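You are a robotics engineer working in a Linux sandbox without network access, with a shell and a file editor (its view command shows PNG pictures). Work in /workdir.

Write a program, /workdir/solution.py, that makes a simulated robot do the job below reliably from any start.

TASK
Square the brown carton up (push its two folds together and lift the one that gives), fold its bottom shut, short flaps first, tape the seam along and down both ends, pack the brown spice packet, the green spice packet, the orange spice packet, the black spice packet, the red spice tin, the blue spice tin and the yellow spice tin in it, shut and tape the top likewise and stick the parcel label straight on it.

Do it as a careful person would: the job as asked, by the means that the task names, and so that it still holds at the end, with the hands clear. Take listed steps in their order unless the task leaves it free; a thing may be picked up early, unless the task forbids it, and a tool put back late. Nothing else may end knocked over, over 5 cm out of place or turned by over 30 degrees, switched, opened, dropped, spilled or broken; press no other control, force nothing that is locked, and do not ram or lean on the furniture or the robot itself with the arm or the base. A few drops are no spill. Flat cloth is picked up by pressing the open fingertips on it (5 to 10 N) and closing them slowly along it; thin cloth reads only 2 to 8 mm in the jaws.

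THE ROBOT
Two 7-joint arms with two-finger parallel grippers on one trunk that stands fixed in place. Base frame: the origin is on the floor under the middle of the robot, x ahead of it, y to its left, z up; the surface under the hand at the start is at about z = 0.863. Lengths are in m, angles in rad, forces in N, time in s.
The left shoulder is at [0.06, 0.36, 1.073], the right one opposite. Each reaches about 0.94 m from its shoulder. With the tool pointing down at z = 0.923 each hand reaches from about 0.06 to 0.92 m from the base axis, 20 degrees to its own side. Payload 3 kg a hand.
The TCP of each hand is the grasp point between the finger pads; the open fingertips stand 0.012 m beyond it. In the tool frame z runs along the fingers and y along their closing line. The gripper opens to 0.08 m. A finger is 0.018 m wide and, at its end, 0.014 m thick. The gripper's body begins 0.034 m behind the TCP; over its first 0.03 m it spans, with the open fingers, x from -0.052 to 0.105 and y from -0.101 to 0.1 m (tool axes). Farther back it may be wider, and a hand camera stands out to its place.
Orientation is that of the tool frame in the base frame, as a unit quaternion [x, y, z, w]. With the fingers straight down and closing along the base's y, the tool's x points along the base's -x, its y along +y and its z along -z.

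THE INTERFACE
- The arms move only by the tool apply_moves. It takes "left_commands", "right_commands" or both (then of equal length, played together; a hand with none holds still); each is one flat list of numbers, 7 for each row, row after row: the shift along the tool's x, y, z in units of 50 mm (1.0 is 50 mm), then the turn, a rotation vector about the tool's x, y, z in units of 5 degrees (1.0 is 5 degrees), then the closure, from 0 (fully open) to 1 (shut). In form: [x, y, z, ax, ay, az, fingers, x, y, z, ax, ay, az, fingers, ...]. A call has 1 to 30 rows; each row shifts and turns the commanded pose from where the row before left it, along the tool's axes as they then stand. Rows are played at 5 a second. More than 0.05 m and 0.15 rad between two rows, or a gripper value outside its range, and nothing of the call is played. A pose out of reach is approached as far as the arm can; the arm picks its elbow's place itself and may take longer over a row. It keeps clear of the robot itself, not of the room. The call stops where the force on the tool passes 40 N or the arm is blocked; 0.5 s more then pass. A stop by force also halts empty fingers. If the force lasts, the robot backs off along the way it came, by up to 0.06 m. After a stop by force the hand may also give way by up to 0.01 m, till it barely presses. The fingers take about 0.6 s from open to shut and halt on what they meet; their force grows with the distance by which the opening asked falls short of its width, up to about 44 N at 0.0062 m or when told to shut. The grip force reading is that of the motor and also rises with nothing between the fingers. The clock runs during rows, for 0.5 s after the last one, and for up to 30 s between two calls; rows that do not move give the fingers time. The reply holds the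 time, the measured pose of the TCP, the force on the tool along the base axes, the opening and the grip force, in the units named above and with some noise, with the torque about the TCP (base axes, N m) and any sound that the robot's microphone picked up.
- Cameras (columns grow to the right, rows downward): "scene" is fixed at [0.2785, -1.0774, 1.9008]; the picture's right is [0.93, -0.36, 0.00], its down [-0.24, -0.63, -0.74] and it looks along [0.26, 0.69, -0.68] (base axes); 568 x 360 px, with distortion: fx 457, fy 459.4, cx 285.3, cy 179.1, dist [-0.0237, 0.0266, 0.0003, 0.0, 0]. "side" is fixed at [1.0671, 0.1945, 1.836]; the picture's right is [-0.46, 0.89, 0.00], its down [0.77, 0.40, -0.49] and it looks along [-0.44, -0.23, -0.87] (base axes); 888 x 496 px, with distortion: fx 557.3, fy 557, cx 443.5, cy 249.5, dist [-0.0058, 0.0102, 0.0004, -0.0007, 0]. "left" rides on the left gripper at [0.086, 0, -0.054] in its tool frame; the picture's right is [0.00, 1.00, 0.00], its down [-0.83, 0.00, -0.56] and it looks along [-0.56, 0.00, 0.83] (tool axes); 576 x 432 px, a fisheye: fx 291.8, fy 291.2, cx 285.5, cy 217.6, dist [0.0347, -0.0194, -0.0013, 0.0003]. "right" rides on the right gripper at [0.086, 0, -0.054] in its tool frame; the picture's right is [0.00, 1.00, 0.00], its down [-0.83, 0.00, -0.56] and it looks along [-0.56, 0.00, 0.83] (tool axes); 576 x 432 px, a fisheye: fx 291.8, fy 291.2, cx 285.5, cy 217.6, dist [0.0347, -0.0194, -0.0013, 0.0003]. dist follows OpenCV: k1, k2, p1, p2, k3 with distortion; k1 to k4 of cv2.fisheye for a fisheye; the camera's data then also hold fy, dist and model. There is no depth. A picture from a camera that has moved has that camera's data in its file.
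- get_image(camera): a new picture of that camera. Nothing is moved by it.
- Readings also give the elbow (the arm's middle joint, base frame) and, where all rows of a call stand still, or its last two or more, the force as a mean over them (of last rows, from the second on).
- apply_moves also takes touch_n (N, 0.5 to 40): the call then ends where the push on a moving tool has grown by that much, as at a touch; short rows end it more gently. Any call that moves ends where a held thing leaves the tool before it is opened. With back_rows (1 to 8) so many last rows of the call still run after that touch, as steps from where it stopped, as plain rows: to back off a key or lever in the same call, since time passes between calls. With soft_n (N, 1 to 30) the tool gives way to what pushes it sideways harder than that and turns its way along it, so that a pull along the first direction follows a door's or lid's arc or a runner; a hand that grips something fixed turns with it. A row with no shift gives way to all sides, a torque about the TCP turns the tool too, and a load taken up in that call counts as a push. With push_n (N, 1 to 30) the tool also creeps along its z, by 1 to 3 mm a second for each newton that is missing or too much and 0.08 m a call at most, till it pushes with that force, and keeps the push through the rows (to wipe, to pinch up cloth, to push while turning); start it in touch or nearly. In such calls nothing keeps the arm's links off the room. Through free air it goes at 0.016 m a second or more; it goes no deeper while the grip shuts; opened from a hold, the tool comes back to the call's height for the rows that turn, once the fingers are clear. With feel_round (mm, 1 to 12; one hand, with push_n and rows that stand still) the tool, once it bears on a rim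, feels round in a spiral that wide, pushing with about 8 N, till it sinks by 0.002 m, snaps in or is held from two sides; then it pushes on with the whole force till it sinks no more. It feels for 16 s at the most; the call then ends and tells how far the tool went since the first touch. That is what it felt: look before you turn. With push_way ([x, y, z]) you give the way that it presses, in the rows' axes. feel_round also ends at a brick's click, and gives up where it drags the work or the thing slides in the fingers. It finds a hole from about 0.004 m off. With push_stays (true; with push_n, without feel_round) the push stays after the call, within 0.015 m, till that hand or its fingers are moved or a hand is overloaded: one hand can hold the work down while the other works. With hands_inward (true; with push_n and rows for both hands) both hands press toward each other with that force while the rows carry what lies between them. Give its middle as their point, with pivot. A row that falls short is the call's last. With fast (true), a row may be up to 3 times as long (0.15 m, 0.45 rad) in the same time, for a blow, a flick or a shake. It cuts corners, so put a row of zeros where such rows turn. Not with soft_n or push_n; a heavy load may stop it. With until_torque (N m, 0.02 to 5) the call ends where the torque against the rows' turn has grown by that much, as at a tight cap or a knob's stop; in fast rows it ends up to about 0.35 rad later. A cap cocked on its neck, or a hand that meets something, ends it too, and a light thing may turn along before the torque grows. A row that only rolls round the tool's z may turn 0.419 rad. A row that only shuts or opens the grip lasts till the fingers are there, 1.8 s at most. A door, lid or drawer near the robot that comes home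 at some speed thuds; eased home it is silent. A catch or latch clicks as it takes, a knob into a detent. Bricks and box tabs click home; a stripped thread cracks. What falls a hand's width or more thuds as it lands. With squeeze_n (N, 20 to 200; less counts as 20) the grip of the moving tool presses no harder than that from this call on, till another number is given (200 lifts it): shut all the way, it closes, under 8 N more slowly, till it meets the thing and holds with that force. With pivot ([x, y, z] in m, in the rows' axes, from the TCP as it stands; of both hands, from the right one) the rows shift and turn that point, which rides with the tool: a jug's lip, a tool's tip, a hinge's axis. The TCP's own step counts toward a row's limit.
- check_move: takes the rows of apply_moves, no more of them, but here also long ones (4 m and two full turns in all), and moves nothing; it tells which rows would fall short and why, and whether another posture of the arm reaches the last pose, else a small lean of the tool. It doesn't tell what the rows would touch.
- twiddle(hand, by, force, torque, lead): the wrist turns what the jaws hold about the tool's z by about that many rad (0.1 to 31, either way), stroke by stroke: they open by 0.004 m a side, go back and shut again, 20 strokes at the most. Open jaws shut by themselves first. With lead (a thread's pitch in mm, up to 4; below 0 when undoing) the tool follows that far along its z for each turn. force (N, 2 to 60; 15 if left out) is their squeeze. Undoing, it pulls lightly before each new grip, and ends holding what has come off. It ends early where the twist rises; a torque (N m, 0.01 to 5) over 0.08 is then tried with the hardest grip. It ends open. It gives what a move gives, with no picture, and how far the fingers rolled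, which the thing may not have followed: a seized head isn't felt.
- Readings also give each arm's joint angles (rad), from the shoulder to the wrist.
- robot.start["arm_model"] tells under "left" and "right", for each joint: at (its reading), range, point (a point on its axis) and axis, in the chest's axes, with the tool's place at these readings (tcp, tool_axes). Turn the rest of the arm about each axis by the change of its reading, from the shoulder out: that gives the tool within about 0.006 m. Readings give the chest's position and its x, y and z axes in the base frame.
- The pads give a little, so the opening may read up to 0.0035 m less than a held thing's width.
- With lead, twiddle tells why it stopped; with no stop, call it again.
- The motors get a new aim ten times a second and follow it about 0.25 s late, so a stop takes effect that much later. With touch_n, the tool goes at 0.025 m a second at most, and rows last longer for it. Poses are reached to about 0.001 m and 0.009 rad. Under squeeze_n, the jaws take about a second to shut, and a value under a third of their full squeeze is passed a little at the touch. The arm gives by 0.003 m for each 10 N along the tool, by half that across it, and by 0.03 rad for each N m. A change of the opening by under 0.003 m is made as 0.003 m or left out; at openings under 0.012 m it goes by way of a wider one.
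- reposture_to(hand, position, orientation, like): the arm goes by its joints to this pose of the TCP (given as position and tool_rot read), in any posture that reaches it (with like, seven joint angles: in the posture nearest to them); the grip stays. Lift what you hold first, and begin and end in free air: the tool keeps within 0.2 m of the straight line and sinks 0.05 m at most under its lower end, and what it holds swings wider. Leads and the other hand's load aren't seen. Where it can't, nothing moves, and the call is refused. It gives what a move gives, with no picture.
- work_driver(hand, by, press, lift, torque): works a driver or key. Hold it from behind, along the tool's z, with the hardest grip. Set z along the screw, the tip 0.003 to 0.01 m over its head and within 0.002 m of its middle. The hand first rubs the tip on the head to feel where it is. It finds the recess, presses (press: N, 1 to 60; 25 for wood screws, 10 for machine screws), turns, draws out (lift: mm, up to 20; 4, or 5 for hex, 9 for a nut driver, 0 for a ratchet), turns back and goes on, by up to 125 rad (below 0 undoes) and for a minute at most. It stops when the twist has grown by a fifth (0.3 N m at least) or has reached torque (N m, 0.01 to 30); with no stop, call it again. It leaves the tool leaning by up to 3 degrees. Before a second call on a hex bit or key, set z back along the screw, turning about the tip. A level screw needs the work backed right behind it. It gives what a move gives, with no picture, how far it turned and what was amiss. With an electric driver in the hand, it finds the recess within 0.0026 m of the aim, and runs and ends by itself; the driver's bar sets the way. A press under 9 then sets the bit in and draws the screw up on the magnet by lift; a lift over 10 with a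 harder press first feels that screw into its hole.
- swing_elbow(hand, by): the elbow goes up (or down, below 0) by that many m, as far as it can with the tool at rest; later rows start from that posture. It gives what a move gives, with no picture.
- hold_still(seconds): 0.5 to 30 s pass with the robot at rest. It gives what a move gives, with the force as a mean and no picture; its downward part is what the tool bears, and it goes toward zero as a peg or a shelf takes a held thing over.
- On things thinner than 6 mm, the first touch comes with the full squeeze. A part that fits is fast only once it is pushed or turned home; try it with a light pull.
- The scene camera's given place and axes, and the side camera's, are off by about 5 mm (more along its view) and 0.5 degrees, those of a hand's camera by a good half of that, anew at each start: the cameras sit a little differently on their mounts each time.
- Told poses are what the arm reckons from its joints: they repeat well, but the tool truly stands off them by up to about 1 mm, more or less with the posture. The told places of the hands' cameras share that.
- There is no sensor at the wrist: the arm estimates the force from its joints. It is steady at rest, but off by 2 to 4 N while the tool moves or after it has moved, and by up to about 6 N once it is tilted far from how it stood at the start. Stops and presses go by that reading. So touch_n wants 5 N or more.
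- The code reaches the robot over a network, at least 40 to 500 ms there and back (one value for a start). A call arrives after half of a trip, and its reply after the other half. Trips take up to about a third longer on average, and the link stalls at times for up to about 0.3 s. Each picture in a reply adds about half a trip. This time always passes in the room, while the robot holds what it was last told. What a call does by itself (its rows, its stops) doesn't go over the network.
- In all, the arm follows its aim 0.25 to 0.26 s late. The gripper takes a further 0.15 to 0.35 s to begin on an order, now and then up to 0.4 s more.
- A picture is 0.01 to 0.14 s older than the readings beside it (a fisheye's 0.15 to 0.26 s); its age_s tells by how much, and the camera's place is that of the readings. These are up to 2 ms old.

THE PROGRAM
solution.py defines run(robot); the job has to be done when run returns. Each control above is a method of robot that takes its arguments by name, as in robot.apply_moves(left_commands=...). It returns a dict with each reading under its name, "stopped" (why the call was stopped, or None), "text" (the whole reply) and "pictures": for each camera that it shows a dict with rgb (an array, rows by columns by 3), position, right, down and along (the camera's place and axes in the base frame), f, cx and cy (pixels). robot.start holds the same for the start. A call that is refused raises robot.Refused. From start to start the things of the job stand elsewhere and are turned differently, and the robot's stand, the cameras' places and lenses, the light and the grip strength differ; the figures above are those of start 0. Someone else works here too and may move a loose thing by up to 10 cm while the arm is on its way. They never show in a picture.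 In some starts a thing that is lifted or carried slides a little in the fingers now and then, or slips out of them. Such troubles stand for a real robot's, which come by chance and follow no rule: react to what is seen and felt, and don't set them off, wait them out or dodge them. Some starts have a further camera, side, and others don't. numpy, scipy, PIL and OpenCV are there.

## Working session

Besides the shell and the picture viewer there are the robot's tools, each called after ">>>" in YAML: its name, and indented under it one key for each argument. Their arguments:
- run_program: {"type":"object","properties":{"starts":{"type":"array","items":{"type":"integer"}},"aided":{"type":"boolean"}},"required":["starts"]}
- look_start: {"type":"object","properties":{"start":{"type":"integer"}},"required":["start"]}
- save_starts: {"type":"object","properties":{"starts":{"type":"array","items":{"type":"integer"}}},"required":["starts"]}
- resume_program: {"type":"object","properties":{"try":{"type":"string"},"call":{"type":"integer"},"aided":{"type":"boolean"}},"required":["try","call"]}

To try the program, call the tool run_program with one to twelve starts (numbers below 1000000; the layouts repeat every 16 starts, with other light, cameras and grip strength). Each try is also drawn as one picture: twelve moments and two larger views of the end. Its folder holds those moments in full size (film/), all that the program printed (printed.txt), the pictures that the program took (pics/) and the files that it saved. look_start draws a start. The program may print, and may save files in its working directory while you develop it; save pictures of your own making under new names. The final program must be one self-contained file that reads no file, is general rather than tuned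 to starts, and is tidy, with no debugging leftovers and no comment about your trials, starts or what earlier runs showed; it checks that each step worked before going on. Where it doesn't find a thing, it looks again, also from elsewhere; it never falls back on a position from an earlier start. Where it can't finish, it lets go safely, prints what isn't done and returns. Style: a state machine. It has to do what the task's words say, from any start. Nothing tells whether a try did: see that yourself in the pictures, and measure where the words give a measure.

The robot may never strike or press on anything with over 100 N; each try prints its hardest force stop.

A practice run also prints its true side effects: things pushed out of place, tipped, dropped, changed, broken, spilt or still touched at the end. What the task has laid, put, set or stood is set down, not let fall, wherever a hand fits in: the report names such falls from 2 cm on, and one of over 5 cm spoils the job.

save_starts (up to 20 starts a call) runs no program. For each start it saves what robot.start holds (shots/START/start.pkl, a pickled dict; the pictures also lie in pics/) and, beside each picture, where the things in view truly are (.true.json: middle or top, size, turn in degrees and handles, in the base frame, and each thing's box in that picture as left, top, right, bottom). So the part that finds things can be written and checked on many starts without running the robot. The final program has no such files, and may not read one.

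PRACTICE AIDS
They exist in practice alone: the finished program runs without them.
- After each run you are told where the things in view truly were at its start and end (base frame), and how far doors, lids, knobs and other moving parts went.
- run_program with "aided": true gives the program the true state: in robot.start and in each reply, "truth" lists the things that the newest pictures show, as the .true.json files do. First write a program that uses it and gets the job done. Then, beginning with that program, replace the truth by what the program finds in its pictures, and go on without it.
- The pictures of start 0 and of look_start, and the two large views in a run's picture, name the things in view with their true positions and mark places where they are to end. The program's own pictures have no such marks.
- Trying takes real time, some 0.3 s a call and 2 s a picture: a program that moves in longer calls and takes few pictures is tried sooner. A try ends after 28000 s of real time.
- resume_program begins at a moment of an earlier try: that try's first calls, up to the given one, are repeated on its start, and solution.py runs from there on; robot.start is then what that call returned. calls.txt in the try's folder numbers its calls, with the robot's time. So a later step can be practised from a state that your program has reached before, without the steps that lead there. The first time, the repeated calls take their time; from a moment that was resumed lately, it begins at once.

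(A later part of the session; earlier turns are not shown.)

```bash
cd /workdir && ls
```

```text
__pycache__
dev
pics
runs
shots
solution.py
start0
v
```

```bash
cd /workdir && cat dev/a_motion.py
```

```text
import math
import numpy as np
import cv2
from scipy.spatial.transform import Rotation

X, Y, Z = np.eye(3)
HANDS = ("left", "right")


def unit(v):
    v = np.asarray(v, float)
    return v / np.linalg.norm(v)


def turn(axis, deg):
    return Rotation.from_rotvec(unit(axis) * math.radians(deg)).as_matrix()


def tool(along, camera):
    """Tool axes with the fingers pointing along `along` and the camera on the side `camera`."""
    z = unit(along)
    x = unit(np.asarray(camera, float) - z * np.dot(camera, z))
    return np.column_stack([x, np.cross(z, x), z])


def down(yaw=0.0, pitch=0.0):
    return turn(Z, yaw) @ turn(Y, -pitch) @ tool(-Z, -X)


SHOULDER = {"left": np.array([0.06, 0.36, 1.073]), "right": np.array([0.06, -0.36, 1.073])}


def wrap(deg, middle=0.0, period=360.0):
    return (deg - middle + period / 2) % period - period / 2 + middle


def heading(v):
    return math.degrees(math.atan2(v[1], v[0]))


def easy_yaw(hand, p):
    """The yaw at which the last joint stands in the middle of its range."""
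    return heading(p - SHOULDER[hand]) + (-45 if hand == "left" else 45)


def split(hand, p, R):
    """A pose as seven numbers that can be blended without passing the wrist's limit: place, tilt and yaw."""
    axis = np.cross(-Z, R[:, 2])
    tilt = axis / max(np.linalg.norm(axis), 1e-9) * math.acos(np.clip(-R[2, 2], -1, 1))
    camera = Rotation.from_rotvec(-tilt).apply(R[:, 0])
    return np.array([*p, *tilt, wrap(heading(-camera), easy_yaw(hand, p))])


def join(v):
    return v[:3], Rotation.from_rotvec(v[3:6]).as_matrix() @ down(v[6])


class Arms:
    """Plays paths of poses on one or both hands and keeps track of what they were last told."""

    def __init__(self, robot):
        self.robot = robot
        self.last = robot.start
        self.grip = {h: float(np.clip(1 - self.last[h + "_opening"] / 0.08, 0, 1)) for h in HANDS}
        self.aim = {h: self.pose(h) for h in HANDS}

    def pose(self, hand):
        return np.array(self.last[hand + "_position"], float), Rotation.from_quat(self.last[hand + "_tool_rot"]).as_matrix()

    def force(self, hand):
        return np.array(self.last[hand + "_ft_force"], float)

    def opening(self, hand):
        return self.last[hand + "_opening"]

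    def rows(self, paths, speed, spin):
        rows = {h: [] for h in paths}
        for k in range(len(next(iter(paths.values())))):
            legs = {}
            for h, path in paths.items():
                p, R = self.aim[h]
                q, Q = path[k][:2]
                q, Q = (p if q is None else np.asarray(q, float)), (R if Q is None else Q)
                if len(path[k]) > 2 and path[k][2] is not None:
                    self.grip[h] = float(np.clip(1 - path[k][2] / 0.08, 0, 1))
                legs[h] = (R, q - p, Rotation.from_matrix(R.T @ Q).as_rotvec())
                self.aim[h] = (q, Q)
            n = max(1, *(math.ceil(max(np.linalg.norm(d) / speed, np.linalg.norm(w) / spin) * 5 - 1e-6) for _, d, w in legs.values()))
            for h, (R, d, w) in legs.items():
                step = Rotation.from_rotvec(w / n).as_matrix()
                for _ in range(n):
                    rows[h].append([*(R.T @ d / n / 0.05), *(np.degrees(w / n) / 5), self.grip[h]])
                    R = R @ step
        return rows

    def move(self, speed=0.15, spin=0.65, **kw):
        paths = {h: kw.pop(h) for h in HANDS if h in kw}
        rows = self.rows(paths, speed, spin)
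        n = len(next(iter(rows.values())))
        for i in range(0, n, 30):
            self.last = self.robot.apply_moves(**{h + "_commands": [float(x) for r in rows[h][i:i + 30] for x in r] for h in rows}, **kw)
            if self.last["stopped"]:
                break
        for h in rows:
            if self.last["stopped"] or "push_n" in kw or np.linalg.norm(self.pose(h)[0] - self.aim[h][0]) > 0.015:
                self.aim[h] = self.pose(h)
        return self.last

    def go(self, hand, p=None, R=None, opening=None, **kw):
        return self.move(**{hand: [(p, R, opening)]}, **kw)

    def sweep(self, poses, keys, speed=0.15, spin=0.65, **kw):
        """Moves through `keys`; `poses` turns the numbers of a key, or any blend of two, into a pose for each hand."""
        keys = np.array(keys, float).reshape(len(keys), -1)
        steps = [poses(*keys[0])]
        for a, b in zip(keys, keys[1:]):
            fine = [poses(*(a + (b - a) * t)) for t in np.linspace(0, 1, 9)]
            seconds = max(max(np.linalg.norm(u[h][0] - v[h][0]) / speed, Rotation.from_matrix(u[h][1].T @ v[h][1]).magnitude() / spin) for u, v in zip(fine, fine[1:]) for h in u) * 8
            n = max(1, math.ceil(seconds * 5.05))
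            steps += [poses(*(a + (b - a) * i / n)) for i in range(1, n + 1)]
        return self.move(speed, spin, **{h: [s[h] for s in steps] for h in steps[0]}, **kw)

    def travel(self, speed=0.22, spin=0.72, **kw):
        """Like move, but turns each hand the way round that its wrist allows."""
        paths = {h: kw.pop(h) for h in HANDS if h in kw}
        keys = []
        for h, path in paths.items():
            keys.append([[*split(h, *self.aim[h]), 0.08 * (1 - self.grip[h])]])
            p, R = self.aim[h]
            for step in path:
                p, R = (p if step[0] is None else np.asarray(step[0], float)), (R if step[1] is None else step[1])
                keys[-1].append([*split(h, p, R), step[2] if len(step) > 2 else keys[-1][-1][7]])

        def poses(*v):
            return {h: (*join(np.array(v[8 * i:8 * i + 7])), v[8 * i + 7]) for i, h in enumerate(paths)}
        return self.sweep(poses, np.hstack(keys), speed, spin, **kw)

    def press(self, hand, way, newtons, rows=8):
        """Pushes along `way` (base axes) and keeps that push until the hand is next moved."""
        way = self.aim[hand][1].T @ unit(way)
        return self.move(**{hand: [(None, None)] * rows}, push_n=newtons, push_way=[float(x) for x in way], push_stays=True)

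    def trim(self, *hands):
        """In free air: takes out whatever lies between where the hands were told to be and where they are."""
        goals = {h: [self.aim[h]] * 2 for h in hands}
        self.aim.update({h: self.pose(h) for h in hands})
        return self.move(**goals)
```

```bash
cd /workdir && cat dev/b_job.py dev/z_dev.py dev/mk.sh
```

```text
TABLE = 0.863
SIDE = {"left": 1, "right": -1}
HALF_L, HALF_W, FLAP = 0.122, 0.0875, 0.085


def sind(a):
    return math.sin(math.radians(a))


def cosd(a):
    return math.cos(math.radians(a))


class Box:
    """The standing carton: its middle, the direction d of its seam, and the height of its upper long creases."""

    def __init__(self, centre, azimuth, height):
        self.centre, self.azimuth, self.height = np.array([*centre[:2], TABLE]), azimuth, height
        self.d = turn(Z, azimuth) @ X
        self.s = np.cross(self.d, Z)

    def distance(self, points):
        """How far the nearest of some points lies outside the walls, seen from above."""
        v = np.asarray(points)[..., :2] - self.centre[:2]
        return np.hypot(np.maximum(abs(v @ self.d[:2]) - HALF_L, 0), np.maximum(abs(v @ self.s[:2]) - HALF_W, 0)).min()

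    def at(self, along, across, up):
        return self.centre + along * self.d + across * self.s + (self.height + up) * Z


HAND_OUTLINE = np.array([(x, y, 0) for x, w in ((0.105, 0.015), (0.06, 0.015), (0.042, 0.09), (0.042, 0.045), (0, 0.101), (-0.042, 0.09), (-0.042, 0.045), (-0.052, 0.016)) for y in (-w, w)])
GRIP = np.array([0.05, 0.0, -0.002])
ROLLER = np.array([0.2355, -0.032, 0.0])
GUN_TOOL = tool(-Z, -X)


class Job:
    def __init__(self, robot):
        self.robot = robot
        self.arms = Arms(robot)

    def both(self, path, **kw):
        return self.arms.move(**{h: path(h, SIDE[h]) for h in HANDS}, **kw)

    def pinch_pose(self, box, k, up):
        return box.at(k * HALF_L, 0, FLAP - 0.004 + up), tool(-Z, k * box.s)

    def turn_box(self, box, goal):
        self.both(lambda h, k: [(*self.pinch_pose(box, k, 0.035), 0.06), self.pinch_pose(box, k, -0.015)])
        self.both(lambda h, k: [(None, None, 0.0)] * 3)
        ways = [Box(box.centre + (goal.centre - box.centre) * t, box.azimuth + (goal.azimuth - box.azimuth) * t, box.height) for t in np.linspace(0, 1, 8)]
        self.both(lambda h, k: [self.pinch_pose(b, k, -0.007) for b in ways] + [self.pinch_pose(goal, k, -0.0155)], speed=0.08, spin=0.5)
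        self.both(lambda h, k: [(None, None, 0.06)] * 2 + [(*self.pinch_pose(goal, k, 0.03), 0.08)])

    def short_pose(self, box, k, inside, up):
        """Open hand at one end, with its inner fingertip that far inside the wall and over the crease."""
        tilt = 0 if k > 0 else np.interp(up, [0.05, 0.1], [0, 14])
        R = tool(-Z * cosd(tilt) + k * box.d * sind(tilt), k * box.s)
        inward = R[:, 1] * np.sign(R[:, 1] @ (-k * box.d))
        return box.at(k * (HALF_L - inside), 0, up - 0.0035) - 0.047 * inward - 0.012 * R[:, 2], R

    def fold_short(self, box):
        def poses(inside, up):
            return {h: (*self.short_pose(box, k, inside, up), 0.08) for h, k in SIDE.items()}
        self.arms.sweep(poses, [(-0.03, 0.1), (-0.03, 0.05)])
        self.arms.sweep(poses, [(-0.03, 0.05), (0.024, 0.05), (0.024, -0.014)], speed=0.06)
        self.robot.hold_still(seconds=4)
        self.arms.sweep(poses, [(0.024, -0.014), (0.024, 0.04), (0.01, 0.11)], speed=0.08)

    def long_pose(self, box, k, inside, up, along=0.0):
        R = tool(-Z * cosd(30) - k * box.s * sind(30), k * box.s)
        return box.at(along, k * (HALF_W - inside), up) - R @ [-0.009, 0, 0.012], R

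    def swing_long(self, box, hand):
        def poses(g):
            r = np.interp(g, [0, 35, 90], [0.078, 0.057, 0.052])
            off = 0.002 + 0.018 * max(0, sind(g - 60))
            return {hand: self.long_pose(box, SIDE[hand], r * sind(g) - off * cosd(g), r * cosd(g) + off * sind(g))}
        self.arms.sweep(poses, [-12, 35, 60, 93], speed=0.05)

    def fold_long(self, box):
        def middle(up):
            return box.at(0, 0.045, up + 0.012), tool(-Z, box.s)
        self.arms.move(left=[middle(0.11), middle(0.05)], right=[self.long_pose(box, -1, -0.05, 0.11), self.long_pose(box, -1, -0.02, 0.076)])
        self.arms.move(left=[middle(-0.012)], speed=0.05)
        self.swing_long(box, "right")
        self.arms.move(left=[middle(0.1), self.long_pose(box, 1, -0.035, 0.11), self.long_pose(box, 1, -0.02, 0.076)])
        self.swing_long(box, "left")
        self.robot.hold_still(seconds=2)
        self.both(lambda h, k: [self.long_pose(box, k, i, u) for i, u in ((0.04, 0.035), (-0.02, 0.07), (-0.05, 0.1))], speed=0.08)

    def hold_pose(self, box, up):
        R = tool(-Z * cosd(20) - box.d * sind(20), box.d)
        return box.at(0.075, 0, up) - R @ [0.009, 0, 0.012], R

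    def hold_flaps(self, box):
        self.arms.move(left=[(*self.hold_pose(box, 0.1), 0.075)])
        self.arms.move(left=[self.hold_pose(box, 0.05), (*self.hold_pose(box, 0.035), 0.055), (*self.hold_pose(box, 0.02), 0.04), self.hold_pose(box, -0.002)], speed=0.05)
        self.arms.press('left', -Z, 14)

    def gun_pose(self, box, along, up, lean, across=0.0):
        ex, ey = -Z * cosd(lean) - box.d * sind(lean), -box.d * cosd(lean) + Z * sind(lean)
        G = np.column_stack([ex, ey, np.cross(ex, ey)])
        return box.at(along, across, up) + G @ (GRIP - ROLLER), G @ GUN_TOOL

    def tape(self, box):
        A = self.arms

        def roll(keys, **kw):
            return A.sweep(lambda along, up, lean: {"right": self.gun_pose(box, along, up, lean)}, keys, **kw)

        def bear(along, up, lean, give):
            roll([(along, up, lean)] * 3)
            free = A.force("right")[2]
            for _ in range(12):
                push = A.force("right")[2] - free
                if push > 6.5:
                    break
                up -= min(8 - push, 6) * give
                roll([(along, up, lean)] * 3)
            return up
        A.travel(right=[([0.52, -0.3, 1.2], None), ([0.55, -0.2, 1.25], self.gun_pose(box, 0, 0, 90)[1]), self.gun_pose(box, -0.2, 0.15, 45)])
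        roll([(-0.2, 0.15, 45), (-0.16, 0.06, -5), (-0.15, -0.065, -5)])
        A.trim("right")
        roll([(-0.15, -0.065, -5), (-0.128, -0.065, -5), (-0.128, -0.065, -5), (-0.128, -0.005, -5), (-0.134, 0.008, -5)], speed=0.04)
        roll([(-0.134, 0.008, -5), (-0.129, 0.018, 0), (-0.113, 0.018, 22)])
        up = bear(-0.113, 0.018, 22, 0.00022)
        roll([(-0.113, up, 22), (-0.045, up, 22)], speed=0.05)
        A.move(left=[self.hold_pose(box, 0.03), (*self.long_pose(box, 1, 0.04, 0.045, 0.07), 0.08), self.long_pose(box, 1, 0.04, 0.03, 0.03), self.long_pose(box, 1, 0.04, 0.014, 0.03)], speed=0.1)
        A.press("left", -Z, 18)
        roll([(-0.045, up, 22), (-0.045, up + 0.002, 26), (-0.045, up + 0.002, 56)])
        up = bear(-0.045, up + 0.002, 56, 0.0005)
        roll([(-0.045, up, 56), (0.115, up, 56)], speed=0.05)
        roll([(0.115, up, 56), (0.122, up + 0.003, 56), (0.13, 0.014, 56), (0.142, 0.01, 56), (0.143, -0.008, 56)], speed=0.04)
        roll([(0.143, -0.008, 56), (0.129, -0.008, 56), (0.129, -0.065, 56)], speed=0.04)
        roll([(0.129, -0.065, 56), (0.15, -0.065, 56), (0.16, 0.06, 56)], speed=0.1)

    def take_gun(self, origin, yaw):
        A, G = self.arms, turn(Z, yaw)
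        g, R = origin + G @ GRIP, G @ GUN_TOOL
        A.travel(right=[(g + 0.2 * Z, R, 0.05), (g + 0.05 * Z, R)])
        A.trim("right")
        A.go("right", g)
        A.move(right=[(None, None, 0.0)] * 4, squeeze_n=200)
        A.move(right=[(g + 0.03 * Z, R), (g + 0.25 * Z, R)], speed=0.1)

    def return_gun(self, box, origin, yaw):
        A, G = self.arms, turn(Z, yaw)
        g, R = origin + G @ GRIP, G @ GUN_TOOL
        A.travel(right=[self.gun_pose(box, 0.15, 0.1, 70), ([0.45, -0.2, 1.25], self.gun_pose(box, 0, 0, 90)[1]), ([0.5, -0.33, 1.2], R), (g + 0.03 * Z, R)])
        A.trim("right")
        A.go("right", g + 0.001 * Z, speed=0.04)
        A.move(right=[(None, None, 0.05)] * 3 + [(g + 0.15 * Z, R)])

    def side_pose(self, box, k, gap, height, roll, tilt):
        R = tool(-k * box.s, turn(box.s, roll) @ -Z) @ turn(Y, tilt)
        return box.centre + k * (0.089 + gap + 0.009 * abs(sind(tilt))) * box.s + height * Z - 0.012 * R[:, 2], R

    def turn_over(self, box):
        def poses(gap, height, roll, tilt):
            return {h: (*self.side_pose(box, k, gap, height, roll, tilt), 0.08) for h, k in SIDE.items()}
        A = self.arms
        A.sweep(poses, [(0.07, 0.27, 0, 90), (0.05, 0.16, 0, 25), (0.015, 0.12, 0, 25)])
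        A.trim(*HANDS)
        A.sweep(poses, [(0.015, 0.12, 0, 25), (-0.004, 0.12, 0, 25)], speed=0.03)
        A.sweep(poses, [(-0.004, 0.12, 0, 25), (-0.004, 0.19, 0, 0)], speed=0.06, spin=0.4)
        self.robot.get_image(camera="scene")
        A.sweep(poses, [(-0.004, 0.19, 0, 0), (-0.004, 0.19, 90, 0)], spin=0.5)
        self.robot.get_image(camera="scene")
        A.sweep(poses, [(-0.004, 0.19, 90, 0), (-0.004, 0.19, 180, 0)], spin=0.5)
        A.sweep(poses, [(-0.004, 0.19, 180, 0), (-0.004, 0.1, 180, -20), (-0.004, 0.075, 180, -20)], speed=0.06, spin=0.4)
        self.robot.get_image(camera="scene")
        A.sweep(poses, [(-0.004, 0.075, 180, -20), (-0.004, 0.068, 180, -20)], speed=0.02)
        A.sweep(poses, [(-0.004, 0.068, 180, -20), (0.04, 0.072, 180, -20), (0.07, 0.2, 180, -30), (0.09, 0.28, 180, -90)], speed=0.1)

    def slot_pose(self, box, lane, tilt, width, level=0.0):
        """Hand in the carton, as far toward one end as its body allows, with the item it holds just above the floor."""
        R = tool(-Z * cosd(tilt) + box.d * sind(tilt), -lane * box.s)
        t = abs(tilt)
        along = math.copysign(0.116 - 0.1 * cosd(t) + 0.034 * sind(t), tilt)
        z = 0.0075 + level + 0.039 * cosd(t) + width / 2 * sind(t)
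        return box.at(along, lane * 0.027, z - box.height), R

    def pack(self, box, item, lane, tilt, level=0.0):
        A = self.arms
        p, yaw, width = item
        goal, Q = self.slot_pose(box, lane, tilt, width, level)
        if level:
            goal = goal - box.d * ((goal - box.centre) @ box.d)
        want = split("left", goal, Q)[6]
        mid = easy_yaw("left", p)
        options = [y for y in (range(-360, 360, 10) if yaw is None else (yaw - 360, yaw - 180, yaw, yaw + 180)) if abs(y - mid) < 150]
        R = down(min(options, key=lambda y: abs(y - want) - 30000 * min(box.distance(p + HAND_OUTLINE @ down(y).T), 0.03)))
        p = np.array([*p[:2], TABLE + 0.038]) + (0 if yaw is None else 0.014) * R[:, 0]
        A.travel(left=[([*p[:2], 1.13], R, width + 0.022), (p + 0.04 * Z, R)])
        A.trim("left")
        A.move(left=[(p, R)], speed=0.06)
        A.move(left=[(None, None, 0.0)] * 4, squeeze_n=20)
        A.travel(left=[([*p[:2], 1.12], R), ([*goal[:2], 1.13], Q)])
        A.trim("left")
        self.robot.get_image(camera="left")
        A.move(left=[(goal + 0.03 * Z, Q)], speed=0.1)
        A.move(left=[(goal, Q)], speed=0.025, touch_n=6)
        joints(A)
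        here = A.aim["left"][0]
        A.move(left=[(None, None, width + 0.014)] * 3 + [(here - 0.03 * Q[:, 2] * cosd(tilt), Q)], speed=0.05)
        A.move(left=[([*goal[:2], 1.12], Q)])

# ---------------- dev harness ----------------
import pickle, json, time, os
STD=('t:','stops so far','left_','right_','chest','left joints allow','right joints allow')
def f3(v,n=3): return '('+','.join('%.*f'%(n,x) for x in v)+')'
LOGF=open('log.txt','w')
def log(*a,**k): print(*a,file=LOGF,flush=True)
class Log:
    def __init__(s,robot):
        s._r=robot; s.start=robot.start; s.Refused=robot.Refused; s.n=0; s.truth={}; s.take(robot.start); s.quiet=False; s.abort=True
    def take(s,r):
        s.now=r.get('truth',[]) or []
        for t in s.now: s.truth[t['name']]=t
    def brief(s):
        o=[]
        for t in s.now:
            n=t['name'].replace('brown carton','').strip()
            if 'now' in t: o.append('%s=%.1f'%(''.join(w[0] for w in n.split()),t['now']))
            elif n=='': o.append('C%s y%.0f t%.0f'%(f3(t['centre']),t['yaw'],t['tilt']))
        return ' '.join(sorted(o))
    def __getattr__(s,name):
        fn=getattr(s._r,name)
        def call(**kw):
            s.n+=1
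            try: r=fn(**kw)
            except s._r.Refused as e:
                log('#%d %s REFUSED %s'%(s.n,name,e)); raise
            if 'truth' in r: s.take(r)
            extra=[l for l in r['text'].split('\n') if not l.startswith(STD) and l!='taken' and l!=r.get('stopped')]
            if name=='get_image':
                if not s.quiet: log('#%d img %s %s'%(s.n,kw['camera'],s.brief()))
                return r
            hs=[h for h in HANDS if h+'_commands' in kw or kw.get('hand')==h] or list(HANDS)
            o='#%d %s t%.0f'%(s.n,'' if name=='apply_moves' else name,r.get('t',0))
            if 'left_position' in r:
                for h in hs: o+=' %s%s F%s o%.4f'%(h[0].upper(),f3(r[h+'_position'],4),f3(r[h+'_ft_force'],1),r[h+'_opening'])
            if not s.quiet or r.get('stopped'): log(o,s.brief(),'STOP:'+str(r['stopped'])[:110] if r.get('stopped') else '',' | '.join(extra)[:400],flush=True)
            if s.abort and r.get('stopped') and 'touch_n' not in kw:
                s._r.get_image(camera='scene'); raise RuntimeError('stop')
            return r
        return call

def joints(A): log('   J',A.last['left_joint angles'],A.last['right_joint angles'])
def dump(r):
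    for t in r.now:
        if 'spice' not in t['name']: log('  ',{k:v for k,v in t.items() if k not in('box','moves','shut_open','size','handles','axis')})
def look(r,A,hand,eye,at,shoot=True):
    eye,at=np.array(eye,float),np.array(at,float); a=unit(at-eye)
    side=unit(np.cross(a,Z))
    for y in (side,-side):
        dn=np.cross(a,y)
        z=0.83*a-0.56*dn; x=np.cross(y,z)
        if z[2]<a[2]+1e-6: break
    R=tool(z,x); p=eye-R@[0.086,0,-0.054]
    A.travel(**{hand:[(p,R)]})
    if shoot: return r.get_image(camera=hand)
#!/bin/bash
# build dev solution: parts + harness + experiment from stdin
cd /workdir; cat dev/[a-y]_*.py dev/z_dev.py - > solution.py; python3 -m py_compile solution.py
```

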